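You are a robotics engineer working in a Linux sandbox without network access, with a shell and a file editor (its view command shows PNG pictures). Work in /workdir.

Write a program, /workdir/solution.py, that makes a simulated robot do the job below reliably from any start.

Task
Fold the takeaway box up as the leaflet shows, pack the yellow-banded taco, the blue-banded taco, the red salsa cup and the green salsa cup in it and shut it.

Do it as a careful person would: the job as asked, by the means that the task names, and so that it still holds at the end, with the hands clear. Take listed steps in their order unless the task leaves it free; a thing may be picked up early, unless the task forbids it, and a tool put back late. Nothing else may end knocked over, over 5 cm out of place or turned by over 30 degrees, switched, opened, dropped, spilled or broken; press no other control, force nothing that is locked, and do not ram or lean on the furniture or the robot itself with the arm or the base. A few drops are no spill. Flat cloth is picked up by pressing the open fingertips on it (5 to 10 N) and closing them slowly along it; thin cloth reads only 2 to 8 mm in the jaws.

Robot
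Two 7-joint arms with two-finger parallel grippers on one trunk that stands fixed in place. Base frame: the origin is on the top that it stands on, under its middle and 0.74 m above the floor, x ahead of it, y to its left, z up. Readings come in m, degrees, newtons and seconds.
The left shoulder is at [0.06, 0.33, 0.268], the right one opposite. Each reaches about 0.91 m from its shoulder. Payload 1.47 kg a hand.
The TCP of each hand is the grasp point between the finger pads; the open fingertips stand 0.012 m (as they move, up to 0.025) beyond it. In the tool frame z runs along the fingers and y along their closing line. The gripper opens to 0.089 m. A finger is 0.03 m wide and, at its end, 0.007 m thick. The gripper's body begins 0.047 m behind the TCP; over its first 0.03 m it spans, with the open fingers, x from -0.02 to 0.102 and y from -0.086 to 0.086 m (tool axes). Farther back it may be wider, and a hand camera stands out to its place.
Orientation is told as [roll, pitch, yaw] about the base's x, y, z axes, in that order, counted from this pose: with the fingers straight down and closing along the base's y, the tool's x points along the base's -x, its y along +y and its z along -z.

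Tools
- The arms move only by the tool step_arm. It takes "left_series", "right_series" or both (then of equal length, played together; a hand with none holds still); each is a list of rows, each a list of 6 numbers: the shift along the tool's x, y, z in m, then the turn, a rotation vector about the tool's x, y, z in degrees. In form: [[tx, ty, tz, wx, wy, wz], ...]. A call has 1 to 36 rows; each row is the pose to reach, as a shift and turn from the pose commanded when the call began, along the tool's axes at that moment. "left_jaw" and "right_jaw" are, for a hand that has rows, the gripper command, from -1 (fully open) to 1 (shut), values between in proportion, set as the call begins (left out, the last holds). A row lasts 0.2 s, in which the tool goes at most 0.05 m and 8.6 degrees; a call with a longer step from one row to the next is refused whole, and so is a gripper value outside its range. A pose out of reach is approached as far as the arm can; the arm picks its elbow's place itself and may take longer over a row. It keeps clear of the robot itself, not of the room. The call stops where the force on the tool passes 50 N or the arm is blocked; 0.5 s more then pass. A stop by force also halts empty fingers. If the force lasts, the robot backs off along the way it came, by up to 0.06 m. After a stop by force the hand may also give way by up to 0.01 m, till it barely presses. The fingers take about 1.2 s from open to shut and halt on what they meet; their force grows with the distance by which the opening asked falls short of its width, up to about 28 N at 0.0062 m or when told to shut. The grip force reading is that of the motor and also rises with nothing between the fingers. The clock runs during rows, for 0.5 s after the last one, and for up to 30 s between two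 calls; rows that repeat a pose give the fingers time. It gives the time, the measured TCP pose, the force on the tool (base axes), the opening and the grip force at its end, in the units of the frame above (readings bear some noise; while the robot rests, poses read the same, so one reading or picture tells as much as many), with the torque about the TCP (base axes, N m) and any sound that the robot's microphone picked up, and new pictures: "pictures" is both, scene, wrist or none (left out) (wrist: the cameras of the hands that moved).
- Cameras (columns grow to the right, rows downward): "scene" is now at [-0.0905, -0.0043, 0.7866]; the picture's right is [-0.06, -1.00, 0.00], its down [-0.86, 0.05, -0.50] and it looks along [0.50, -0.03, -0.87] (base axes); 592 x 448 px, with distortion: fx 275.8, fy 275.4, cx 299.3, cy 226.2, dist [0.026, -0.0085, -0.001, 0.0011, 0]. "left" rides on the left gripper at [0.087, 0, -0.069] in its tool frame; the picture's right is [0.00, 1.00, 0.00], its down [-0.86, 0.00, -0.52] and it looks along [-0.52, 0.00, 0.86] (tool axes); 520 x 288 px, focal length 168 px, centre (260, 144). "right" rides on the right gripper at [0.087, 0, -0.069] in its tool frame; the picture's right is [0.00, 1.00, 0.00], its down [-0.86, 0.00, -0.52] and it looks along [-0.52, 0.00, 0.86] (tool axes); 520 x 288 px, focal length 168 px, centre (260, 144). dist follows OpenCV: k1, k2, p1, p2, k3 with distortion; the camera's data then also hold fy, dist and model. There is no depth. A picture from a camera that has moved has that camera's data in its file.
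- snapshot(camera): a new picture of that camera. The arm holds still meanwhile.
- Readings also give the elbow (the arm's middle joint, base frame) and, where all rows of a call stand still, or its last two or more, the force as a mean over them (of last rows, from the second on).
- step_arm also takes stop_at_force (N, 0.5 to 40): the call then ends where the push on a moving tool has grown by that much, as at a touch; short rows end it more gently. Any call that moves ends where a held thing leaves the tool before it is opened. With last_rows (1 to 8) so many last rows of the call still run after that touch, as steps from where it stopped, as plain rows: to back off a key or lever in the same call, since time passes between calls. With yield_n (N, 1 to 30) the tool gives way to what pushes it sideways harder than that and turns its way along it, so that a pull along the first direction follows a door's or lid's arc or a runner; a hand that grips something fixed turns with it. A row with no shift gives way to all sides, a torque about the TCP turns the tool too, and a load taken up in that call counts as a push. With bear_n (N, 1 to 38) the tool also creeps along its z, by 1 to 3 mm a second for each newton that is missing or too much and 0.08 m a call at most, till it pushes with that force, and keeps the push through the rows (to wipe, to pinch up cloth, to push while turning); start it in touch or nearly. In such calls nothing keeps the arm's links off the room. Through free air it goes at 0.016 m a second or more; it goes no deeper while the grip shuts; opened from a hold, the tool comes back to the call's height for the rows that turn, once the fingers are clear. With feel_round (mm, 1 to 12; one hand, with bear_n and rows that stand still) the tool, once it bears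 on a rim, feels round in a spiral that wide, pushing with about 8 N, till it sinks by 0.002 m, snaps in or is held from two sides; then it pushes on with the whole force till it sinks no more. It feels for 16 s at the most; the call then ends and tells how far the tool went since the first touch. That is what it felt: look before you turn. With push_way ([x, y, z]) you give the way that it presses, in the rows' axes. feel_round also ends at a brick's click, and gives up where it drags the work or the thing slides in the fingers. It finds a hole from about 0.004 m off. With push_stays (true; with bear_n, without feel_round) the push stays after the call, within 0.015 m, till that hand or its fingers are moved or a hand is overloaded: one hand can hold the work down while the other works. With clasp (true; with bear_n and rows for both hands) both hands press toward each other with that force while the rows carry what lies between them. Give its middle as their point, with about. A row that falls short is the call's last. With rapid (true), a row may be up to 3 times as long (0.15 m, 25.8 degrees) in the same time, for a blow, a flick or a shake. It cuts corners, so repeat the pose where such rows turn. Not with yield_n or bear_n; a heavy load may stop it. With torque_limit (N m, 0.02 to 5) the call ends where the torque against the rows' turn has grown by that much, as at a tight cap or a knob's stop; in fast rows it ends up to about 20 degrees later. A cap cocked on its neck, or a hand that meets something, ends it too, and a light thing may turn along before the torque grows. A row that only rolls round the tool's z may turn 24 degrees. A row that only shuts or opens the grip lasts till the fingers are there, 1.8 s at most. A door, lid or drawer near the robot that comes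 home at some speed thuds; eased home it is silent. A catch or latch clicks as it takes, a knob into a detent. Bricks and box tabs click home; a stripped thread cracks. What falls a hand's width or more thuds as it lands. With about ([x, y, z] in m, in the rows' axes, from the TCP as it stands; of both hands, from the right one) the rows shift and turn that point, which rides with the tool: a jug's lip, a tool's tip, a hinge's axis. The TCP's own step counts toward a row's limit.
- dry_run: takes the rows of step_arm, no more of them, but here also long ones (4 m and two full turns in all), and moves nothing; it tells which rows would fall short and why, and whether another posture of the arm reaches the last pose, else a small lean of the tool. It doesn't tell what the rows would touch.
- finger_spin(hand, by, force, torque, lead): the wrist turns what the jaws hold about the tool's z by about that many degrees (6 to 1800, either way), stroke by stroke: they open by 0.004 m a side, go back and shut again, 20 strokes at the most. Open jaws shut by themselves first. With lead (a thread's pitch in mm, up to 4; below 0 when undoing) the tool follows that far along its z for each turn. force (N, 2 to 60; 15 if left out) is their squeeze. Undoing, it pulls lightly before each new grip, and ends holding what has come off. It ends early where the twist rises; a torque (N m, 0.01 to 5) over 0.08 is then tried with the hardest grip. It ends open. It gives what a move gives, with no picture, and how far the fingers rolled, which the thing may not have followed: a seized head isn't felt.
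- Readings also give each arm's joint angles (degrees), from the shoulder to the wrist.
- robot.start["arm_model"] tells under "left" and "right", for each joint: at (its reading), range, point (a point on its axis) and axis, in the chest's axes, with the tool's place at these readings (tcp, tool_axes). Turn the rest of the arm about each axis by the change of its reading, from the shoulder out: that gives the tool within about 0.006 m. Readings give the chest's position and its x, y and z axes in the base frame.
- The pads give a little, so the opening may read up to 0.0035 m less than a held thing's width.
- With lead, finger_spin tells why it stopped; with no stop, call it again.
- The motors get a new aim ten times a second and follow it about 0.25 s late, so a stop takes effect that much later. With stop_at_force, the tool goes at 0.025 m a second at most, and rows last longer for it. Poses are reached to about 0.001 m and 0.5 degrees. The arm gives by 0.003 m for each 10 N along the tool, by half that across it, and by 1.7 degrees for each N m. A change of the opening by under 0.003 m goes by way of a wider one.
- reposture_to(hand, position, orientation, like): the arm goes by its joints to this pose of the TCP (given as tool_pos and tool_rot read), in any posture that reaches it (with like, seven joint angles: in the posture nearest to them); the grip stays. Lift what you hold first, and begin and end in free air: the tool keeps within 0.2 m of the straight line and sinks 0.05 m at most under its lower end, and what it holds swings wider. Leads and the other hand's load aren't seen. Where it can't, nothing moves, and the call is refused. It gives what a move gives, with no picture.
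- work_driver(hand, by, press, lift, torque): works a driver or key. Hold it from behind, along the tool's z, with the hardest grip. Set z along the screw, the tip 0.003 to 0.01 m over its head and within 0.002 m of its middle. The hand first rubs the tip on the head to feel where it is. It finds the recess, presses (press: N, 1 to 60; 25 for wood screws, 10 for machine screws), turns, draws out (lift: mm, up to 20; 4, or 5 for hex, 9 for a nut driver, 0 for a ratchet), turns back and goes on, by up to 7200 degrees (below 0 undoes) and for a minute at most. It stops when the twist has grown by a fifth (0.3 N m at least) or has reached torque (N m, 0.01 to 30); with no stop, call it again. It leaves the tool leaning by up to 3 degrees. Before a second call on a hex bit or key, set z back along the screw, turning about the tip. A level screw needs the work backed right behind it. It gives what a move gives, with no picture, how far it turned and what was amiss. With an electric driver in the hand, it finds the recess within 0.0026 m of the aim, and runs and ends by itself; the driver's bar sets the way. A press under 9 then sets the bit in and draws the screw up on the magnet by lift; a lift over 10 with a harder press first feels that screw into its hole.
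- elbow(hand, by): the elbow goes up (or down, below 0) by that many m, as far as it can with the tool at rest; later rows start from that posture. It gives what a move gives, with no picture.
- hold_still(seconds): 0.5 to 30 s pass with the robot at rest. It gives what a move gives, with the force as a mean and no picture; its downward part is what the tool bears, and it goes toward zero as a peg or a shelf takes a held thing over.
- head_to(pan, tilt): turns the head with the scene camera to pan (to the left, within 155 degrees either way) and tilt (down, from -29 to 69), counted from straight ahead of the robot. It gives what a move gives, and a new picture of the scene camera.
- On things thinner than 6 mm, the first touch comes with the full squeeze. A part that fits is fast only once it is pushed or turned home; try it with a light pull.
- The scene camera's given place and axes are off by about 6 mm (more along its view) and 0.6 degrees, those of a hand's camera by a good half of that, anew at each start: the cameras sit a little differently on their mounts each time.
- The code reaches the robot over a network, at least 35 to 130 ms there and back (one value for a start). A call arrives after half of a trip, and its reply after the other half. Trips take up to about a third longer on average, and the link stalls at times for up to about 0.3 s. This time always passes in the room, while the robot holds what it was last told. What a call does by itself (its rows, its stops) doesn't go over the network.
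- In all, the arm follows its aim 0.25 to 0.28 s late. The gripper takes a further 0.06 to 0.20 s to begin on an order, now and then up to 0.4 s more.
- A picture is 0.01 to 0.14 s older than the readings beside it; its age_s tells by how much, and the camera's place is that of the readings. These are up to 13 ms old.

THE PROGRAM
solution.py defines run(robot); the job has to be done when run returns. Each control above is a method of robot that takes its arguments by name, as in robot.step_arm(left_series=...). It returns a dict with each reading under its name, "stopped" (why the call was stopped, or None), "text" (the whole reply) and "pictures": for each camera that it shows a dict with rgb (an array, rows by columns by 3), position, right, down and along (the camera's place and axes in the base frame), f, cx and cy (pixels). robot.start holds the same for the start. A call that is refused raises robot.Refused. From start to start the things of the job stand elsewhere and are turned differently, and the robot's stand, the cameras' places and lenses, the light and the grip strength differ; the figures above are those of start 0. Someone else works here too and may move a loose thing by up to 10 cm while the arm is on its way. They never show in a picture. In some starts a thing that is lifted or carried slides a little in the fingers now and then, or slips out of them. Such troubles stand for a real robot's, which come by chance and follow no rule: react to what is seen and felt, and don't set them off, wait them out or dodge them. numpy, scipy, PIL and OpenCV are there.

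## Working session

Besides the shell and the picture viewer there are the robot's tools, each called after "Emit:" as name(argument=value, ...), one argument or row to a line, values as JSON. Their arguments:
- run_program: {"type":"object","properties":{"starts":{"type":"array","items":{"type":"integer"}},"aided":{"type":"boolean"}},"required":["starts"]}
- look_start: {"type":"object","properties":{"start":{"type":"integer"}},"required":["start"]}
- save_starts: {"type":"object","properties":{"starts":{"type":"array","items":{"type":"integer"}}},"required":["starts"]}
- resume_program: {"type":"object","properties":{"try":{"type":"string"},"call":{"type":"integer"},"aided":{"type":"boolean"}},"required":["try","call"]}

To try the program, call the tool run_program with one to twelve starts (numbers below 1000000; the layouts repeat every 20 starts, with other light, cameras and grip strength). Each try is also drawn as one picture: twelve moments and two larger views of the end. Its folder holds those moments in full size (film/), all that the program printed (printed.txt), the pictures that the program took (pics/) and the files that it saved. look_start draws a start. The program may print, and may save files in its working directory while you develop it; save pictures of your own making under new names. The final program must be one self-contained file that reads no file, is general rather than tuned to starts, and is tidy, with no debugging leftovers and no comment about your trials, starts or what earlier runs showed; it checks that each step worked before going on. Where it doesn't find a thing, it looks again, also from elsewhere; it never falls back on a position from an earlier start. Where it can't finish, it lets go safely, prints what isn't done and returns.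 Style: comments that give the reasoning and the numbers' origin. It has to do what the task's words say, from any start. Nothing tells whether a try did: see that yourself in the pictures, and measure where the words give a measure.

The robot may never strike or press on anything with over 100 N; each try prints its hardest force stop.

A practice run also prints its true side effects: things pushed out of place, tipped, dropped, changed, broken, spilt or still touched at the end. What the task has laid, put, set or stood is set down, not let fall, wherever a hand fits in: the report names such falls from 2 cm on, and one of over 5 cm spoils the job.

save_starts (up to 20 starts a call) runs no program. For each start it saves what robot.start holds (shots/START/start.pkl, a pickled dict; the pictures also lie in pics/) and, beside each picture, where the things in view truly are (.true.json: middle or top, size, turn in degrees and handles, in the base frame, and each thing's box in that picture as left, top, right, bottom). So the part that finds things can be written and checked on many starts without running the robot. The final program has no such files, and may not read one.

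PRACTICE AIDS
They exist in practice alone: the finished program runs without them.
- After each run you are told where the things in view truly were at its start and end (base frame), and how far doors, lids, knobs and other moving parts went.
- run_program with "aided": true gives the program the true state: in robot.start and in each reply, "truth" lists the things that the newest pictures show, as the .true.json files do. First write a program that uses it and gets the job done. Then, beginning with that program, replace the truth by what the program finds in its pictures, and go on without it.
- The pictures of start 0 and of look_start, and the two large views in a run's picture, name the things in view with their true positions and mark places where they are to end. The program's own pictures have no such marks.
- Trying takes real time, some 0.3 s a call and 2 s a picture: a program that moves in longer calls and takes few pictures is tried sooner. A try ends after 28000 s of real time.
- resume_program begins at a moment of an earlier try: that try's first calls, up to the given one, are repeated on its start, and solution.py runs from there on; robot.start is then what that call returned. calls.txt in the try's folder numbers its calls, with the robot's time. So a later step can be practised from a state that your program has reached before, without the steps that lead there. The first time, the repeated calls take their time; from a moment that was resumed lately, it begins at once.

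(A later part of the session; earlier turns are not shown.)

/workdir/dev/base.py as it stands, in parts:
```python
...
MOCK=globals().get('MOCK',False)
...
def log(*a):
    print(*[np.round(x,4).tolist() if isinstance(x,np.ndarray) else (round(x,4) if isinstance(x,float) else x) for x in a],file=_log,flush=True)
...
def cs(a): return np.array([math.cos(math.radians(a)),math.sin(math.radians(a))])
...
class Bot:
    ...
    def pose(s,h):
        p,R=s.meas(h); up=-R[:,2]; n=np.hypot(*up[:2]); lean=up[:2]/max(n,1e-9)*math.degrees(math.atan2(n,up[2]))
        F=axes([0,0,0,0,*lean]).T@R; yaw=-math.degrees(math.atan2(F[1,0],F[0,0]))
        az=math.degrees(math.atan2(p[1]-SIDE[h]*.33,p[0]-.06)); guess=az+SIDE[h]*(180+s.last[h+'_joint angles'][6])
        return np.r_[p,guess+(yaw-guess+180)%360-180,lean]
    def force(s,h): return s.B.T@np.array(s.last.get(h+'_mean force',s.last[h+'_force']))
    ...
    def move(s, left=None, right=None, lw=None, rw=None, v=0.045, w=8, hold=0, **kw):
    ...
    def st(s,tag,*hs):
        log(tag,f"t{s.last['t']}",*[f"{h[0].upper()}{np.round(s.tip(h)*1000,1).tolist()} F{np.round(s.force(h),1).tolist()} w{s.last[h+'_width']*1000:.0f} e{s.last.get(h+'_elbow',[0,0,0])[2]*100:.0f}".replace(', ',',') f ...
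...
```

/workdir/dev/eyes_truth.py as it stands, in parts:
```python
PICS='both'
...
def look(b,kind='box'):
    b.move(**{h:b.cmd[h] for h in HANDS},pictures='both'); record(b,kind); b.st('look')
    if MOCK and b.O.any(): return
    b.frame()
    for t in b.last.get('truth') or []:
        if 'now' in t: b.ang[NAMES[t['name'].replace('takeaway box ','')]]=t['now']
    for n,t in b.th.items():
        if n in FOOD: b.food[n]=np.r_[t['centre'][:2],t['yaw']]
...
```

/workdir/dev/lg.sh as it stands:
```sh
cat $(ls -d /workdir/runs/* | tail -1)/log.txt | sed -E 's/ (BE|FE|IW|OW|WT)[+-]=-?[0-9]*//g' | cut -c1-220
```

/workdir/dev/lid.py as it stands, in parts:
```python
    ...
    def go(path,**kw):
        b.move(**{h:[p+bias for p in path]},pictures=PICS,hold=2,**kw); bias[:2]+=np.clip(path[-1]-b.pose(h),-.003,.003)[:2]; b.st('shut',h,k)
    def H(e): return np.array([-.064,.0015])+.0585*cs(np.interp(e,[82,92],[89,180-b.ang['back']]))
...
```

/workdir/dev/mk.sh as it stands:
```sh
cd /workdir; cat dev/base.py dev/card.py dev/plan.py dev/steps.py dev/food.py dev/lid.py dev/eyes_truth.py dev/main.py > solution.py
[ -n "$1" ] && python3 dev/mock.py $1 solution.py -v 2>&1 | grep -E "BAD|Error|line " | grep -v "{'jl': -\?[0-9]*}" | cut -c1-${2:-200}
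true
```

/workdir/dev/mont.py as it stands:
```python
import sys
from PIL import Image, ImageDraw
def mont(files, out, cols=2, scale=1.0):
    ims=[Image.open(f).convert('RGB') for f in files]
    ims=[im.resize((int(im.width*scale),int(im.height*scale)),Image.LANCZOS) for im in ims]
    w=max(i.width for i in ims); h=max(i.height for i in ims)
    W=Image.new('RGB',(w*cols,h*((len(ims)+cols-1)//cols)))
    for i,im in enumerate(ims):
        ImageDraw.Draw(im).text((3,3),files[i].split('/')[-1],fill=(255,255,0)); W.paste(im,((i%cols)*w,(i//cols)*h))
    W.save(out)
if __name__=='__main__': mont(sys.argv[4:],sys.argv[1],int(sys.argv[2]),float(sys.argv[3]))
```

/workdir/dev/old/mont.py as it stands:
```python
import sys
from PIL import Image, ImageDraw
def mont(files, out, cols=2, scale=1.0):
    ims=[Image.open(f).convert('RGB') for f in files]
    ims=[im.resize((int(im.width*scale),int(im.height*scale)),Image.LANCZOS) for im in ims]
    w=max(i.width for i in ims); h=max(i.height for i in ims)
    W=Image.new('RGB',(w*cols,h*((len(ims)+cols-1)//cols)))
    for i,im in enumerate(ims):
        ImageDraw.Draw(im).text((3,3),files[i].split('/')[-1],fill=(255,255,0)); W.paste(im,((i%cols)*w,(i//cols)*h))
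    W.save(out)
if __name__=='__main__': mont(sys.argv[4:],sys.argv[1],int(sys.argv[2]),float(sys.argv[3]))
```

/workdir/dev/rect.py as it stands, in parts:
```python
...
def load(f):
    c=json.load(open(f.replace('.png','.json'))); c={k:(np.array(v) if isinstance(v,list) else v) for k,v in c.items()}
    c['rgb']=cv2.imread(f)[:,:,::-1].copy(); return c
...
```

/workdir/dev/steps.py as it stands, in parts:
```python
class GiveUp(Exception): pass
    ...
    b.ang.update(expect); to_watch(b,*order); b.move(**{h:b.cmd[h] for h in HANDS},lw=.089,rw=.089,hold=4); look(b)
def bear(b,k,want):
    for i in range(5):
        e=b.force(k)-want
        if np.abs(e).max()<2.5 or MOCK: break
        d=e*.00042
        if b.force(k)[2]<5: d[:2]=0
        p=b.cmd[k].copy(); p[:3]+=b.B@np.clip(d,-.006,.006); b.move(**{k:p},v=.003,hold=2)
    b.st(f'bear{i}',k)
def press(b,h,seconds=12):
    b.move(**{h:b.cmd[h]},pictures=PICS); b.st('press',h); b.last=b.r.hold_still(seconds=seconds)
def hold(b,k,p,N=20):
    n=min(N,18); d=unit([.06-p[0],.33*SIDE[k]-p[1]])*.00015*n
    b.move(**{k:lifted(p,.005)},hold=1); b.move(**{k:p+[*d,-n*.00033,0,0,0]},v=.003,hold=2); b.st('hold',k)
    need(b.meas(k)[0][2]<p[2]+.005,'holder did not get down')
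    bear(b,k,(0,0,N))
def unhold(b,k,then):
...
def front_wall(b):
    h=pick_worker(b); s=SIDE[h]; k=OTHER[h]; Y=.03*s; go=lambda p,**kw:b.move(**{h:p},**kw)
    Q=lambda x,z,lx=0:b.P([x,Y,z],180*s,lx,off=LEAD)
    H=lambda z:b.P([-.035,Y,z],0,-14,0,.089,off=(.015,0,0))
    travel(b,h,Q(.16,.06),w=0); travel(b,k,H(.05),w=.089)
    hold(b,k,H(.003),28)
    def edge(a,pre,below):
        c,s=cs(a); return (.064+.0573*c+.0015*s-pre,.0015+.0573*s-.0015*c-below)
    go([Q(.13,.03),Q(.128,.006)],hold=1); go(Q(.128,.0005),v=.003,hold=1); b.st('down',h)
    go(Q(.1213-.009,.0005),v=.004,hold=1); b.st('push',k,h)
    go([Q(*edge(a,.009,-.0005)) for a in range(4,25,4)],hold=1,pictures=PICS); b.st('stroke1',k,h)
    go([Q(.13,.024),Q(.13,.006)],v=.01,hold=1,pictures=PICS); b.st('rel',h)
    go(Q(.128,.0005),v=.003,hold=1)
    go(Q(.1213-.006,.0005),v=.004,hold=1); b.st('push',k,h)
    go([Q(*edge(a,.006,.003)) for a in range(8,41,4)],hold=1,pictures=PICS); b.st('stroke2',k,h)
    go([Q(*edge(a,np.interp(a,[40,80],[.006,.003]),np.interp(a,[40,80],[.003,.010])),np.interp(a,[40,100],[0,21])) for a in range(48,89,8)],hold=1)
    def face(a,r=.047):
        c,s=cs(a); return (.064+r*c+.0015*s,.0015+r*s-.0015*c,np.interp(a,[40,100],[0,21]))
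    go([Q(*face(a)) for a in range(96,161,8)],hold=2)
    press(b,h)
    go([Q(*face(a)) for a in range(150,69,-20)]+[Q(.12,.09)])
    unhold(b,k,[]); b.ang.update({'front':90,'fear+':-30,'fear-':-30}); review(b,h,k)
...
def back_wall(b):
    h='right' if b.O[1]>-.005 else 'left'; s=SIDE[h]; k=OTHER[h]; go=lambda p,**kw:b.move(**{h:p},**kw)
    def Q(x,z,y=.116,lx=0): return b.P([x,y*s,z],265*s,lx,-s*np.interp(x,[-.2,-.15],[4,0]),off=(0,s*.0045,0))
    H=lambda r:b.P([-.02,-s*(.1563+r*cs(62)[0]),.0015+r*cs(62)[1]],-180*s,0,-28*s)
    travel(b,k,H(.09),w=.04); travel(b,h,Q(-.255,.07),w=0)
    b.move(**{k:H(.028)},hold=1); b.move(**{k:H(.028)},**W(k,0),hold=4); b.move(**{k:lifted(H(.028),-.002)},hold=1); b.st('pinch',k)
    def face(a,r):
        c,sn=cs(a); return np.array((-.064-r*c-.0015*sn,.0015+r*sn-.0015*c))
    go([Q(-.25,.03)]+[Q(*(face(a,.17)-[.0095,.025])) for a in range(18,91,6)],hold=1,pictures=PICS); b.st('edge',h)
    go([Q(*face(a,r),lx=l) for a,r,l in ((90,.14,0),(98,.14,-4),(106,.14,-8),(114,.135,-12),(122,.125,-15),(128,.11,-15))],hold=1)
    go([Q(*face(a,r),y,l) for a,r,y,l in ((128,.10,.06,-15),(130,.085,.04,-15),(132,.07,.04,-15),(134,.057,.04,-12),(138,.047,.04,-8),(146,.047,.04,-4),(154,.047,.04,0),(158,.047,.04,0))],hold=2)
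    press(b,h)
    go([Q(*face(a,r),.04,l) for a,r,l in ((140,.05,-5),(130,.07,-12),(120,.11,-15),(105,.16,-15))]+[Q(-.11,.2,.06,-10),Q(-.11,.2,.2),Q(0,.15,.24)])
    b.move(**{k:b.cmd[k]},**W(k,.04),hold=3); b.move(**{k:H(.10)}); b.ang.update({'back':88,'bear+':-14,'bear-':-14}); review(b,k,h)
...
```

```bash
cd /workdir && sh dev/lg.sh | grep -v "^frame" | cut -c1-190 | head -150
```

```text
look t15.9  box=[(0.252,0.03,0.002,53.0,0)]
look t19.8  box=[(0.252,0.03,0.002,53.0,0)]
look t26.6  box=[(0.252,0.03,0.002,53.0,0)]
==== front wall 0
hold t38.7 L[-20.7,-30.1,6.2] F[-5.6,2.0,30.3] w90 e56 
bear4 t45.6 L[-22.3,-28.7,6.3] F[4.0,-1.7,11.9] w89 e56 
down t48.0 R[142.9,-29.6,0.8] F[0.1,0.6,0.2] w0 e55 
push t49.5 L[-25.1,-28.2,6.1] F[-1.0,-0.2,17.0] w90 e56 R[132.4,-29.2,1.9] F[8.8,0.2,1.2] w0 e55 
stroke1 t51.5 L[-25.5,-28.4,6.1] F[-2.8,0.4,17.6] w90 e56 R[123.3,-30.3,24.4] F[-0.7,0.2,-0.3] w0 e56  box=[(0.248,0.033,0.002,53.0,0)]
rel t53.4 R[145.4,-29.9,6.7] F[0.2,0.3,0.1] w0 e55  box=[(0.248,0.033,0.002,53.0,0)]
push t56.1 L[-25.5,-28.4,6.1] F[-3.2,-0.8,17.9] w90 e56 R[132.1,-29.6,0.7] F[4.5,-0.3,-0.2] w0 e55 
stroke2 t58.7 L[-25.5,-28.4,6.1] F[-2.6,0.0,18.1] w90 e56 R[118.1,-29.5,34.5] F[0.9,0.4,0.0] w0 e56  box=[(0.248,0.033,0.002,53.0,0)]
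press t64.3 R[34.3,-30.0,14.2] F[0.1,-0.2,-0.1] w0 e55  box=[(0.248,0.033,0.002,53.0,0)]
look t93.6  box=[(0.248,0.033,0.002,53.0,0)]
==== front wall 1
hold t106.3 L[-20.8,-29.7,6.0] F[-6.8,2.3,34.4] w89 e56 
   !! ['stopped in row 5 (left hand): the force on the tool passed its limit at 50 N (the readings are from after the stop); the commanded pose is now the measured one']
bear4 t114.0 L[-23.9,-28.7,6.0] F[-10.5,3.5,40.4] w89 e56 
down t116.4 R[144.1,-29.8,1.2] F[0.5,-0.4,0.1] w0 e55 
push t118.0 L[-23.7,-28.8,6.0] F[-11.2,3.5,44.2] w89 e56 R[137.3,-29.4,2.6] F[18.4,-2.0,0.7] w0 e55 
stroke1 t120.0 L[-23.8,-28.9,6.0] F[-11.4,3.8,43.4] w89 e56 R[131.3,-29.2,26.0] F[16.1,-0.5,2.1] w0 e56 FW=26 box=[(0.249,0.033,0.002,53.0,0)]
rel t121.8 R[144.8,-29.5,6.0] F[-1.1,-0.2,-1.5] w0 e55 FW=7 box=[(0.249,0.033,0.002,53.0,0)]
push t124.6 L[-23.6,-28.9,6.0] F[-10.3,3.4,42.8] w89 e56 R[136.8,-29.8,2.2] F[10.3,0.3,0.3] w0 e55 
stroke2 t127.2 L[-23.5,-29.0,6.0] F[-10.2,3.0,42.6] w89 e56 R[120.9,-29.6,34.7] F[5.9,-0.6,-0.3] w0 e56 FW=46 box=[(0.249,0.033,0.002,53.0,0)]
press t132.8 R[37.1,-29.2,18.6] F[5.0,-6.0,14.1] w0 e55 FW=153 box=[(0.249,0.033,0.002,53.0,0)]
look t162.1 FW=93 box=[(0.249,0.033,0.002,53.0,0)]
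==== back crease 0
==== carry 0
pinch t167.5 L[63.5,30.3,29.4] F[0.0,0.1,-0.0] w3 e55 
moved t170.9 L[64.2,30.1,29.3] F[-0.3,-0.8,1.2] w3 e52 
look t181.3 FW=93 box=[(0.38,0.0,0.002,90.0,0)]
pinch t187.3 L[64.6,45.1,24.6] F[-0.1,0.1,-0.1] w3 e52 
hold t192.5 R[-100.1,-50.4,6.7] F[-0.2,0.8,11.4] w0 e56 
bear2 t194.8 R[-100.1,-50.3,6.7] F[-1.1,0.4,15.1] w0 e56 
lift t199.8 R[-100.3,-50.3,7.2] F[0.1,-1.5,16.4] w0 e56 L[-8.4,45.6,134.4] F[0.9,-1.2,-2.7] w3 e56 BW=58 FW=55 L=2 box=[(0.349,0.001,0.058,90.0,59)]
look t217.3 FW=90 box=[(0.381,-0.001,0.002,90.0,0)]
==== wall top 0
hold t225.5 L[-6.6,-114.8,4.4] F[-0.9,2.2,9.0] w0 e49 
bear2 t228.1 L[-6.6,-114.7,3.6] F[-1.9,1.6,15.7] w0 e48 
under t230.3 L[-6.6,-114.7,3.6] F[-2.2,0.5,16.3] w0 e48 R[56.3,-203.4,-18.7] F[1.3,-1.4,0.5] w0 e49 
creased t236.4 L[-6.5,-114.5,3.6] F[-1.6,1.7,16.6] w0 e48 R[57.8,-149.3,44.9] F[0.1,-1.5,0.2] w0 e52 BW=22 FW=90 box=[(0.382,-0.001,0.002,90.0,0)]
look t249.9 FW=90 box=[(0.382,-0.001,0.002,90.0,0)]
==== wall top 0
hold t258.3 R[-8.3,115.2,4.5] F[-0.5,-1.7,9.1] w0 e50 
bear3 t262.0 R[-8.1,115.2,3.7] F[-2.2,-1.5,17.6] w0 e49 
under t264.2 R[-8.0,115.2,3.7] F[-0.5,-0.7,16.4] w0 e49 L[59.3,204.4,-19.1] F[1.5,1.1,-0.9] w0 e46 
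creased t270.4 R[-8.1,115.2,3.7] F[-1.0,-1.0,17.3] w0 e49 L[58.2,150.1,44.7] F[-0.1,1.4,1.0] w0 e49 BW=22 FW=90 box=[(0.382,-0.001,0.002,90.0,0)]
look t283.9 FW=90 box=[(0.382,-0.001,0.002,90.0,0)]
==== back wall 0
pinch t297.9 L[-18.9,168.8,26.6] F[-1.1,-0.0,7.0] w4 e56 
edge t302.6 R[-79.9,-116.6,145.5] F[1.1,0.0,0.1] w0 e55 box=[(0.387,-0.002,0.003,91.0,1)]
press t308.2 R[-26.1,-40.3,21.1] F[-0.1,0.1,0.3] w0 e54 BW=25 FW=90 box=[(0.387,-0.002,0.003,91.0,1)]
look t336.3 FW=89 box=[(0.386,-0.002,0.002,91.0,0)]
==== ears 0
==== carry 0
pinch t342.5 R[64.9,-29.5,30.8] F[0.2,0.2,0.1] w3 e53 
moved t344.9 R[65.0,-30.0,30.3] F[-0.7,-0.4,0.7] w3 e53 
look t355.6 FW=89 box=[(0.379,-0.001,0.002,90.0,0)]
tight route right 0.0097
hold t364.9 R[-10.9,-48.2,6.4] F[-3.1,-1.2,13.6] w0 e54 
bear1 t366.2 R[-11.0,-48.1,6.4] F[-2.4,-2.3,17.8] w0 e54 
tight route left 0.0026
ear t377.9 L[-31.5,72.8,25.9] F[-0.2,-0.2,0.1] w0 e51 BW=22 FW=89 box=[(0.379,-0.001,0.002,90.0,0)]
ear t388.1 L[44.7,77.8,29.5] F[-0.8,0.6,0.6] w0 e54 BW=22 FW=78 box=[(0.379,-0.001,0.002,90.0,0)]
look t401.3 FW=78 box=[(0.379,-0.001,0.002,90.0,0)]
==== ears 1
hold t406.9 R[-10.7,-48.0,6.4] F[-2.0,-3.0,13.2] w0 e53 
bear2 t409.5 R[-10.7,-48.0,6.4] F[-1.2,-0.6,18.5] w0 e54 
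tight route left 0.0029
ear t421.4 L[-31.1,73.9,26.9] F[-0.4,0.0,0.4] w0 e52 BW=22 FW=78 box=[(0.379,-0.001,0.002,90.0,0)]
look t434.6 FW=78 box=[(0.379,-0.001,0.002,90.0,0)]
==== ears 2
hold t440.2 R[-12.5,-47.0,6.5] F[-2.9,0.8,12.8] w0 e54 
bear3 t443.9 R[-12.4,-47.0,6.3] F[-1.2,-0.7,18.8] w0 e54 
tight route left 0.0029
ear t455.6 L[-31.9,73.6,27.3] F[-0.2,-0.0,-0.3] w0 e52 BW=22 FW=78 box=[(0.379,0.0,0.002,90.0,0)]
look t469.0 FW=78 box=[(0.379,0.0,0.002,90.0,0)]
GIVE UP ears
```

```bash
cd /workdir && grep -n "" runs/058_start9/calls.txt | awk -F'[: ]' '$3>282 && $3<312' ; ls runs/058_start9/pics | grep png | tr '\n' ' '; grep -h -A4 -B3 "^edge" runs/04*/log.txt | cut -c1-200 | head -20;  grep -n "def back_wall" -A 16 dev/old/steps.py | cut -c1-220
```

```text
126:126 283.2 s step_arm
127:127 283.9 s step_arm
128:128 287.0 s step_arm
129:129 293.1 s step_arm
130:130 294.5 s step_arm
131:131 296.9 s step_arm
132:132 297.9 s step_arm
133:133 302.6 s step_arm
134:134 304.6 s step_arm
135:135 307.4 s step_arm
136:136 308.2 s step_arm
000_left.png 000_right.png 000_scene.png 006_scene.png 007_left.png 007_right.png 007_scene.png 009_left.png 009_right.png 009_scene.png 014_left.png 014_right.png 014_scene.png 030_right.png 030_scene.png 031_right.png 031_scene.png 034_right.png 034_scene.png 037_right.png 037_scene.png 048_left.png 048_right.png 048_scene.png 064_right.png 064_scene.png 065_right.png 065_scene.png 068_right.png 068_scene.png 071_right.png 071_scene.png 081_left.png 081_right.png 081_scene.png 093_left.png 093_right.png 093_scene.png 103_left.png 103_scene.png 114_left.png 114_right.png 114_scene.png 123_right.png 123_scene.png 131_left.png 131_right.png 131_scene.png 141_left.png 141_scene.png 148_left.png 148_right.png 148_scene.png 154_right.png 154_scene.png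 157_right.png 157_scene.png 166_left.png 166_right.png 166_scene.png 176_left.png 176_right.png 176_scene.png 184_left.png 184_scene.png 188_left.png 188_scene.png 195_left.png 195_right.png 195_scene.png 204_left.png 204_scene.png 211_left.png 211_right.png 211_scene.png 221_left.png 221_scene.png 228_left.png 228_right.png 228_scene.png bear1 t103.1 L[-8.3,170.4,6.5] F[-2.3,0.5,23.4] w89 
look t103.9 FW=90 LW-=1 L=15 FE+=-36 box=[(0.377,0.001,0.002,90.0,0)]
frame [0.377, 0.001, 0.0] -0.0
edge t107.2 L[-8.8,169.6,6.5] F[-1.6,0.7,23.7] w89 R[-211.9,-118.5,69.6] F[-2.5,-1.8,-0.4] w0 LW-=5 L=35 FE+=-36 IW+=1 box=[(0.379,0.001,0.002,90.0,0)]
edge t109.8 L[-8.8,169.5,6.5] F[-1.3,-0.5,23.4] w89 R[-80.0,-117.6,138.0] F[-0.9,-0.3,-0.1] w0 LW-=6 L=54 FE+=-36 IW+=1 WT+=-1 box=[(0.38,0.001,0.002,91.0,0)]
face t111.8 R[-1.6,-115.7,88.0] F[-0.1,0.3,2.4] w0 
over t114.4 L[-8.9,169.5,6.4] F[-1.8,0.2,22.9] w89 R[-22.7,-39.1,29.9] F[2.5,-4.3,14.8] w0 BW=62 LW-=-5 L=139 IW+=1 LW+=-5 WT+=-1 TF=-38 box=[(0.379,0.001,0.002,91.0,0)]
press t114.4 R[-22.7,-39.1,29.9] F[2.5,-4.3,14.8] w0 BW=62 LW-=-5 L=139 IW+=1 LW+=-5 WT+=-1 TF=-38 box=[(0.379,0.001,0.002,91.0,0)]
held t127.8 R[-23.4,-39.2,29.1] F[1.5,-3.2,13.1] w0 BW=61 LW-=-10 L=140 IW+=1 LW+=-10 WT+=-1 TF=-38 box=[(0.379,0.001,0.002,91.0,0)]
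--
bear4 t110.6 L[-8.0,171.3,6.1] F[0.6,-0.4,20.2] w89 
look t111.4 FW=90 FE+=-36 box=[(0.378,0.0,0.002,90.0,0)]
frame [0.378, 0.0, 0.0] -0.0
edge t115.4 R[-81.4,-115.9,146.2] F[-1.5,0.9,0.2] w0 LW-=4 L=9 FE+=-36 IW+=1 box=[(0.38,0.0,0.002,90.0,0)]
face t117.6 R[-5.4,-116.5,88.5] F[-0.4,-0.8,1.5] w0 
over t120.2 L[-10.3,171.5,6.1] F[-0.6,-0.0,19.6] w90 R[-29.3,-38.1,30.0] F[-7.8,-4.7,19.2] w0 BW=142 FW=90 BE-=-8 LW-=1 L=1 BE+=-8 box=[(0.382,0.001,0.002,91.0,0)]
press t120.2 R[-29.3,-38.1,30.0] F[-7.8,-4.7,19.2] w0 BW=142 FW=90 BE-=-8 LW-=1 L=1 BE+=-8 box=[(0.382,0.001,0.002,91.0,0)]
held t133.6 R[-28.0,-37.7,27.6] F[-1.6,-1.2,9.1] w0 BW=145 FW=90 BE-=-21 LW-=1 L=1 BE+=-21 box=[(0.382,0.001,0.002,91.0,0)]
--
bear3 t109.2 L[-10.6,171.1,6.3] F[-1.0,0.0,21.3] w89 
94:def back_wall(b,h):
95-    s=SIDE[h]; k=OTHER[h]; go=lambda p,**kw:b.move(**{h:p},**kw)
96-    def Q(x,z,y=.116,lx=0): return b.P([x,y*s,z],265*s,lx,-s*np.interp(x,[-.2,-.15],[4,0]),off=(0,s*.0045,0))
97-    H=lambda r:b.P([-.02,-s*(.1563+r*cs(62)[0]),.0015+r*cs(62)[1]],-180*s,0,-28*s)
98-    b.move(**{k:[H(.13),H(.08)],h:[Q(-.22,.17,.15),Q(-.255,.07)]},**W(h,0),**W(k,.04))
99-    b.move(**{k:H(.028)},hold=1); b.move(**{k:H(.028)},**W(k,0),hold=5); b.move(**{k:lifted(H(.028),-.002)},hold=1); b.st('pinch',k); look(b)
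100-    def face(a,r):
101-        c,sn=cs(a); return (-.064-r*c-.0015*sn,.0015+r*sn-.0015*c)
102-    go([Q(-.25,.03)]+[Q(*(lid_edge(a)-[.0095,.025])) for a in range(18,91,6)],hold=1,pictures='both'); b.st('edge',h)
103-    go([Q(*face(a,r),lx=l) for a,r,l in ((90,.14,0),(98,.14,-4),(106,.14,-8),(114,.135,-12),(122,.125,-15),(128,.11,-15))],hold=1); b.st('face',h)
104-    go([Q(*face(a,r),y,l) for a,r,y,l in ((128,.10,.06,-15),(130,.085,.04,-15),(132,.07,.04,-15),(134,.057,.04,-12),(138,.047,.04,-8),(146,.047,.04,-4),(154,.047,.04,0),(158,.047,.04,0))],hold=2,pictures='both'); b.s
105-    press(b,h)
106-    go([Q(*face(a,r),.04,l) for a,r,l in ((140,.05,-5),(130,.07,-12),(120,.11,-15),(105,.16,-15))]+[Q(-.11,.2,.06,-10),Q(-.11,.2,.2),Q(0,.15,.24)],hold=2,pictures='both'); b.st('rel',k,h)
107-    b.move(**{k:b.cmd[k]},**W(k,.04),hold=3); b.move(**{k:lifted(b.cmd[k],0)+(H(.12)-H(.028))},pictures='both'); b.st('free')
108-def side_pose(b,s,u,z,lean,x=.06,lx=15,w=0.): return b.P([x,(.0983-u)*s,z],180*s,lx,lean*s,w,off=(0,-s*w/2,0))
109-def wait_pose(b,h): return side_pose(b,SIDE[h],-.15,.08,35)
110-def crease_top(b,h):
```

```bash
cd /workdir && grep -n "def lid_edge" -A3 dev/old/steps.py; P=runs/058_start9/pics; python3 dev/mont.py /tmp/m.png 2 1 $P/148_scene.png $P/154_scene.png $P/148_right.png $P/154_right.png
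```

```text
64:def lid_edge(a,r=.170):
65-    c,sn=cs(a); return np.array((-.064-r*c-.0015*sn,.0015+r*sn-.0015*c))
66-def lid_finger(b,s,x,z,y=.116,lx=0,d=.0045): return b.P([x,y*s,z],265*s,lx,0,off=(0,s*d,0))
67-def shift(b,h,xc,yc):
```

View /tmp/m.png

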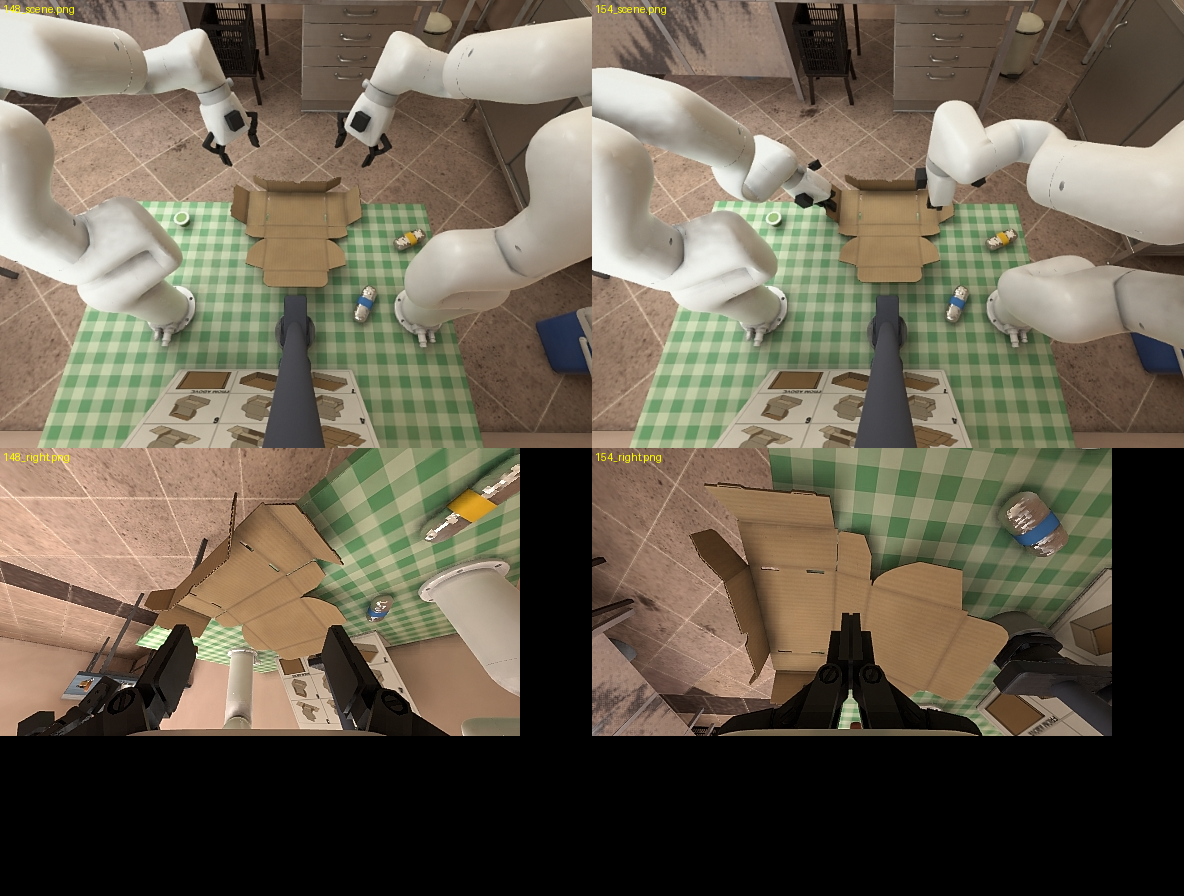

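```bash
cd /workdir && ls runs/058_start9/ ; ls runs/058_start9/pics | grep -c true; python3 - <<'E'
import pickle
L=pickle.load(open('runs/058_start9/looks.pkl','rb'))
for l in L[-7:-4]:
    print(l['t'],len(l['truth']),[t['name'].replace('takeaway box ','') for t in l['truth']])
print(L[-1]['truth'][0]); print(L[-1]['truth'][-1]); print(L[-1]['pics']['left'])
E
```

```text
calls.txt
film
film.png
log.txt
looks.pkl
pics
printed.txt
solution.py
0
249.9 16 ['takeaway box', 'yellow-banded taco', 'inside', 'blue-banded taco', 'green salsa cup', 'right front ear', 'left front ear', 'left inner wall', 'left wall top', 'right wall top', 'right outer wall', 'right inner wall', 'left outer wall', 'front wall', 'right back ear', 'left back ear']
283.9 16 ['takeaway box', 'yellow-banded taco', 'inside', 'blue-banded taco', 'green salsa cup', 'right front ear', 'left front ear', 'right inner wall', 'left inner wall', 'right wall top', 'left wall top', 'right outer wall', 'left outer wall', 'front wall', 'right back ear', 'left back ear']
336.3 16 ['takeaway box', 'yellow-banded taco', 'inside', 'blue-banded taco', 'green salsa cup', 'left front ear', 'right front ear', 'left inner wall', 'right inner wall', 'left wall top', 'right wall top', 'left outer wall', 'right outer wall', 'front wall', 'left back ear', 'right back ear']
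{'name': 'takeaway box', 'centre': [0.379, 0.0, 0.002], 'size': [0.196, 0.128, 0.003], 'yaw': 90.0, 'tilt': 0, 'foot_top_z': [0.0, 0.003]}
{'name': 'takeaway box left back ear', 'centre': [0.29, -0.124, 0.012], 'handles': [[0.294, -0.148, 0.011]], 'moves': 'turns', 'axis': [-0.93, 0.0, 0.38], 'pivot': [0.288, -0.096, 0.013], 'now': 0.2, 'shut_open': [90.0, 0.0]}
{'position': array([0.5187, 0.228 , 0.2213]), 'right': array([ 0.7049, -0.7093, -0.0016]), 'down': array([-0.4253, -0.4245,  0.7993]), 'along': array([-0.5676, -0.5628, -0.6008]), 'f': 168.5, 'cx': 260.0, 'cy': 144.0, 'age_s': 0.022}
```

```bash
cd /workdir && python3 - <<'E'
s=open('dev/steps.py').read()
old=s[s.index("def bear(b,k,want):"):s.index("def press(")]
s=s.replace(old,'''def bear(b,k,N):
    give=np.array([.00042]*3 if b.last[k+'_width']<.05 else [0,0,.00018])
    for i in range(6):
        d=(b.force(k)-[0,0,N])*give
        if (np.abs(d)<=2.5*give).all() or MOCK: break
        if b.force(k)[2]<5: d[:2]=0
        p=b.cmd[k].copy(); p[:3]+=b.B@np.clip(d,-.006,.006); b.move(**{k:p},v=.003,hold=2)
    b.st(f'bear{i}',k)
def miss(b,h,want): return np.clip(want-b.pose(h),-.003,.003)*[1,1,1,0,0,0]
''')
s=s.replace("bear(b,k,(0,0,N))","bear(b,k,N)")
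old=s[s.index("    hold(b,k,H(.003),28)"):s.index("    def face(a,r=.047):")]
s=s.replace(old,'''    hold(b,k,H(.003),36)
    def edge(a,pre,below):
        c,s=cs(a); return (.064+.0573*c+.0015*s-pre,.0015+.0573*s-.0015*c-below)
    go([Q(.13,.03),Q(.128,.006)],hold=1); go(Q(.128,.002),v=.003,hold=1); dz=miss(b,h,Q(.128,.002))[2]
    go(Q(.128,.0003+dz),v=.003,hold=1); b.st('down',h); pre=.005
    for i in range(4):
        go(Q(.1213-pre,.0003+dz),v=.004,hold=2); b.st('push',k,h); short=17-b.force(h)[0]
        if short<2.5 or pre>.013 or MOCK: break
        pre+=min(.004,short*.00055)
    go([Q(*edge(a,pre,-.0005-dz)) for a in range(4,25,4)],hold=1,pictures=PICS); b.st('stroke1',k,h)
    go([Q(.13,.024),Q(.13,.006)],v=.01,hold=1); pre-=.003
    go(Q(.128,.0003+dz),v=.003,hold=1)
    go(Q(.1213-pre,.0003+dz),v=.004,hold=1); b.st('push',k,h)
    go([Q(*edge(a,pre,.003)) for a in range(8,41,4)],hold=1); b.st('stroke2',k,h)
    go([Q(*edge(a,np.interp(a,[40,80],[pre,.003]),np.interp(a,[40,80],[.003,.010])),np.interp(a,[40,100],[0,21])) for a in range(48,89,8)],hold=1)
''')
s=s.replace("go([Q(-.25,.03)]+[Q(*(face(a,.17)-[.0095,.025])) for a in range(18,91,6)]","go([Q(-.25,.018)]+[Q(*(face(a,.17)-[.0085,np.interp(a,[45,70],[.037,.025])])) for a in range(18,91,6)]")
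open('dev/steps.py','w').write(s)
s=open('dev/eyes_truth.py').read()
s=s.replace("""    for n,t in b.th.items():""","""        if 'back ear' in t['name']: b.ang['back']=math.degrees(math.atan2(t['axis'][2]*(1 if 'left' in t['name'] else -1),(b.B.T@t['axis'])[0]*(-1 if 'left' in t['name'] else 1)))
    log({n:round(v) for n,v in b.ang.items() if abs(v)>.5})
    for n,t in b.th.items():""")
open('dev/eyes_truth.py','w').write(s)
s=open('dev/main.py').read()
s="PICS=None\n"+s
open('dev/main.py','w').write(s)
E
python3 - <<'E'
import pickle
L=pickle.load(open('/workdir/runs/058_start9/looks.pkl','rb'))
print([(t['name'],t['axis']) for t in L[-1]['truth'] if 'back ear' in t['name']])
E
sh dev/mk.sh; cat > dev/lg.sh <<'E'
cat ${1:-$(ls -d /workdir/runs/* | tail -1)}/log.txt | grep -v "^frame" | sed -E "s/ (BE|FE|IW|OW|WT)[+-]=-?[0-9]*//g; s/[']//g; s/: /:/g" | cut -c1-200
E
```

```text
[('takeaway box right back ear', [0.93, 0.0, -0.38]), ('takeaway box left back ear', [-0.93, 0.0, 0.38])]
```

Emit:
run_program(
  starts=[9],
  aided=true,
)

```text
start 9: the program ran to its end; ended at 425 s after 191 calls; force stops 0; side effects: none; picture: runs/059_start9/film.png
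truly, at the start (base frame, m): takeaway box middle [0.252, 0.03, 0.002], turned 53.0 degrees; yellow-banded taco middle [0.269, -0.341, 0.014], turned 116.0 degrees; takeaway box inside top [0.248, 0.032, 0.003], turned 53.0 degrees; blue-banded taco middle [0.076, -0.187, 0.014], turned 151.0 degrees; red salsa cup middle [0.239, 0.415, 0.015], turned 137.0 degrees; green salsa cup middle [0.327, 0.348, 0.015], turned 154.0 degrees; takeaway box front wall middle [0.326, -0.026, 0.002], turned to 0.0 degrees (shut 90.0, open 0.0); takeaway box right front ear middle [0.399, 0.074, 0.002], turned to -0.0 degrees (shut 90.0, open 0.0); takeaway box right inner wall middle [0.367, 0.183, 0.002], turned to 0.0 degrees (shut 90.0, open 0.0); takeaway box left front ear middle [0.251, -0.124, 0.002], turned to -0.0 degrees (shut 90.0, open 0.0); takeaway box right wall top middle [0.348, 0.158, 0.002], turned to 0.0 degrees (shut 90.0, open 0.0); takeaway box right outer wall middle [0.328, 0.132, 0.002], turned to 0.0 degrees (shut 90.0, open 0.0); takeaway box right back ear middle [0.252, 0.184, 0.002], turned to 0.0 degrees (shut 90.0, open 0.0); takeaway box right lid wing middle [0.168, 0.228, 0.002], turned to 0.0 degrees (shut 90.0, open 0.0); takeaway box left outer wall middle [0.175, -0.072, 0.002], turned to 0.0 degrees (shut 90.0, open 0.0); takeaway box left wall top middle [0.156, -0.098, 0.002], turned to 0.0 degrees (shut 90.0, open 0.0)
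truly, at the end (base frame, m): takeaway box middle [0.38, 0.002, 0.002], turned 90.0 degrees; yellow-banded taco middle [0.269, -0.341, 0.014], turned 116.0 degrees; takeaway box inside top [0.376, 0.002, 0.003], turned 90.0 degrees; blue-banded taco middle [0.076, -0.187, 0.014], turned 151.0 degrees; green salsa cup middle [0.327, 0.348, 0.015], turned 154.0 degrees; takeaway box left inner wall middle [0.38, -0.105, 0.061], turned to 65.1 degrees (shut 90.0, open 0.0); takeaway box left wall top middle [0.381, -0.133, 0.05], turned to 48.7 degrees (shut 90.0, open 0.0); takeaway box left lid wing middle [0.304, -0.107, 0.123], turned to 1.2 degrees (shut 90.0, open 0.0); takeaway box right lid wing middle [0.303, 0.11, 0.123], turned to 0.1 degrees (shut 90.0, open 0.0); takeaway box right front ear middle [0.419, 0.103, 0.032], turned to 78.3 degrees (shut 90.0, open 0.0); takeaway box left front ear middle [0.42, -0.097, 0.032], turned to 81.6 degrees (shut 90.0, open 0.0); takeaway box right inner wall middle [0.38, 0.18, 0.03], turned to 1.2 degrees (shut 90.0, open 0.0); takeaway box left outer wall middle [0.381, -0.115, 0.024], turned to 50.4 degrees (shut 90.0, open 0.0); takeaway box left back ear middle [0.341, -0.097, 0.032], turned to 81.6 degrees (shut 90.0, open 0.0); takeaway box right back ear middle [0.34, 0.104, 0.032], turned to 74.8 degrees (shut 90.0, open 0.0); takeaway box right wall top middle [0.38, 0.16, 0.004], turned to 51.3 degrees (shut 90.0, open 0.0)
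truly, parts that move: takeaway box front wall turns from 90 (shut) to 0 (open) degrees: 0 at the start, 0 to 154.3 on the way, 83.4 at the end; takeaway box right front ear turns from 90 (shut) to 0 (open) degrees: -0 at the start, -57.2 to 150.3 on the way, 78.3 at the end; takeaway box right inner wall turns from 90 (shut) to 0 (open) degrees: 0 at the start, 0 to 10.3 on the way, 1.2 at the end; takeaway box left front ear turns from 90 (shut) to 0 (open) degrees: -0 at the start, -57.2 to 151.5 on the way, 81.6 at the end; takeaway box right wall top turns from 90 (shut) to 0 (open) degrees: 0 at the start, 0 to 96.4 on the way, 51.3 at the end; takeaway box right outer wall turns from 90 (shut) to 0 (open) degrees: 0 at the start, -0.1 to 0.2 on the way, 0 at the end; takeaway box right back ear turns from 90 (shut) to 0 (open) degrees: 0 at the start, -26.1 to 143.7 on the way, 74.8 at the end; takeaway box right lid wing turns from 90 (shut) to 0 (open) degrees: 0 at the start, 0 to 0.1 on the way, 0.1 at the end
gave up side
```

```bash
cd /workdir && sh dev/lg.sh | grep -v "^look\|^hold" | cut -c1-170 | head -150
```

```text
{}
{}
{}
==== front wall 0
bear1 t39.8 L[-20.2,-28.8,6.1] F[-6.4,4.0,36.7] w89 e56 
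down t43.1 R[142.9,-30.2,0.6] F[0.3,-0.4,-0.5] w0 e55 
push t44.7 L[-20.1,-28.9,6.1] F[-6.2,4.0,36.4] w89 e56 R[136.9,-29.8,0.1] F[9.2,-1.5,0.9] w0 e55 
push t45.9 L[-20.2,-29.0,6.1] F[-6.3,3.8,36.8] w89 e56 R[136.7,-30.0,1.4] F[17.0,-2.4,0.2] w0 e55 
stroke1 t47.9 L[-20.3,-29.0,6.1] F[-5.8,3.7,36.3] w89 e56 R[131.4,-30.1,25.2] F[15.7,-2.9,2.9] w0 e56 
push t52.6 L[-20.3,-29.0,6.1] F[-6.0,4.6,36.3] w89 e56 R[136.3,-29.3,1.7] F[11.0,-0.1,0.9] w0 e55 
stroke2 t55.2 L[-20.2,-29.1,6.1] F[-5.9,2.5,36.4] w89 e56 R[120.4,-29.2,35.4] F[6.0,1.4,1.0] w0 e56 
press t60.8 R[37.0,-27.9,19.2] F[4.4,-6.2,15.6] w0 e55 
{front:92, fear+:-31, fear-:-31}
==== back crease 0
==== carry 0
pinch t95.8 L[62.7,29.8,29.9] F[-0.1,0.0,-0.1] w3 e55 
moved t99.0 L[65.0,29.9,29.8] F[0.3,0.8,0.0] w3 e52 
{front:92, fear+:-31, fear-:-31}
pinch t115.9 L[64.3,47.5,24.6] F[0.1,-0.0,-0.1] w3 e52 
bear2 t123.5 R[-100.7,-50.9,6.6] F[-2.3,0.2,17.6] w0 e56 
lift t128.5 R[-100.7,-51.1,6.7] F[-2.2,-0.3,18.2] w0 e56 L[-9.3,47.2,133.6] F[2.9,4.7,0.8] w3 e56 
{front:90, back:20, fear+:-31, outer-:1, fear-:-31}
==== wall top 0
bear1 t156.3 L[-5.4,-114.7,3.7] F[-1.7,2.5,16.0] w0 e49 
under t158.5 L[-5.3,-114.9,3.7] F[-2.0,2.6,15.8] w0 e49 R[58.8,-204.2,-19.0] F[1.9,-0.8,-0.9] w0 e48 
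creased t164.7 L[-5.9,-115.7,3.8] F[-2.0,1.1,15.2] w0 e49 R[58.6,-151.0,45.6] F[0.4,-1.6,-0.4] w0 e52 
{front:90, back:20, fear+:-31, top-:51, inner-:1, fear-:-31}
==== wall top 0
bear3 t190.9 R[-7.6,115.0,3.6] F[-0.9,-2.1,18.9] w0 e50 
under t193.1 R[-7.6,115.0,3.6] F[0.2,-0.8,18.1] w0 e49 L[58.8,204.4,-20.2] F[1.1,2.3,-0.3] w0 e46 
creased t199.3 R[-8.0,115.3,3.6] F[-1.5,-0.6,18.4] w0 e49 L[58.5,149.7,45.6] F[0.1,1.8,-0.5] w0 e50 
{front:90, back:20, top+:52, inner+:1, fear+:-31, top-:50, inner-:1, fear-:-31}
==== back wall 0
pinch t227.0 L[-19.7,169.5,24.6] F[-1.7,0.6,5.5] w3 e56 
edge t231.2 R[-78.6,-116.0,146.2] F[-1.1,-0.9,0.3] w0 e55 
press t236.8 R[-24.3,-37.8,27.2] F[-4.6,-1.2,17.1] w0 e55 
{front:90, back:88, top+:52, inner+:1, fear+:-31, bear+:-14, top-:50, inner-:1, fear-:-31, bear-:-14, wing-:1}
==== ears 0
==== carry 0
pinch t271.9 R[63.8,-31.4,29.9] F[0.2,0.0,0.1] w3 e53 
moved t274.3 R[65.2,-30.5,30.9] F[-0.2,0.6,0.1] w3 e53 
{front:90, back:84, top+:51, inner+:1, fear+:-31, bear+:-14, top-:50, inner-:1, fear-:-31, bear-:-11, wing-:1}
bear3 t293.7 R[-11.3,-47.3,6.3] F[-0.4,-1.2,19.8] w0 e54 
tight route left 0.001
ear t305.0 L[-31.4,73.5,26.4] F[0.5,0.3,0.1] w0 e51 
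ear t315.2 L[44.7,78.3,29.5] F[-0.5,0.2,0.4] w0 e54 
{front:82, back:81, top+:51, inner+:1, fear+:78, bear+:75, top-:50, inner-:1, fear-:-31, bear-:-11, wing-:1}
==== ears 0
bear2 t336.0 L[-10.4,47.7,6.4] F[-1.8,0.6,22.0] w0 e53 
tight route right 0.0002
ear t347.2 R[-31.5,-72.8,26.8] F[0.4,-0.6,0.4] w0 e53 
ear t358.1 R[45.6,-77.7,29.8] F[-0.6,-0.2,0.1] w0 e55 
{front:82, back:83, top+:51, inner+:1, fear+:78, bear+:75, top-:50, inner-:1, fear-:80, bear-:75, wing-:1}
==== side 0
bear3 t383.2 L[-12.6,46.5,6.3] F[-2.3,0.2,22.3] w0 e53 
up t390.6 L[-12.5,46.6,6.3] F[-2.2,0.2,22.3] w0 e53 R[58.3,-104.7,51.0] F[-0.2,-2.0,0.8] w0 e53 
down t398.6 L[-12.4,46.6,6.3] F[-1.2,0.7,22.3] w0 e53 R[9.8,-77.1,37.3] F[-1.2,-4.3,10.1] w49 e54 
pinch t404.4 L[-12.1,46.4,6.3] F[-1.6,-0.3,21.7] w0 e53 R[11.2,-87.2,31.7] F[-3.6,8.1,18.1] w30 e54 
press t412.3 L[-11.8,46.6,6.3] F[-1.6,0.7,21.8] w0 e53 R[-7.4,-89.7,64.7] F[-7.8,0.6,16.7] w0 e56 
clicks 0
{front:85, back:83, top+:51, inner+:1, fear+:78, bear+:75, outer-:50, top-:49, inner-:65, fear-:82, bear-:82, wing-:1}
GIVE UP side
```

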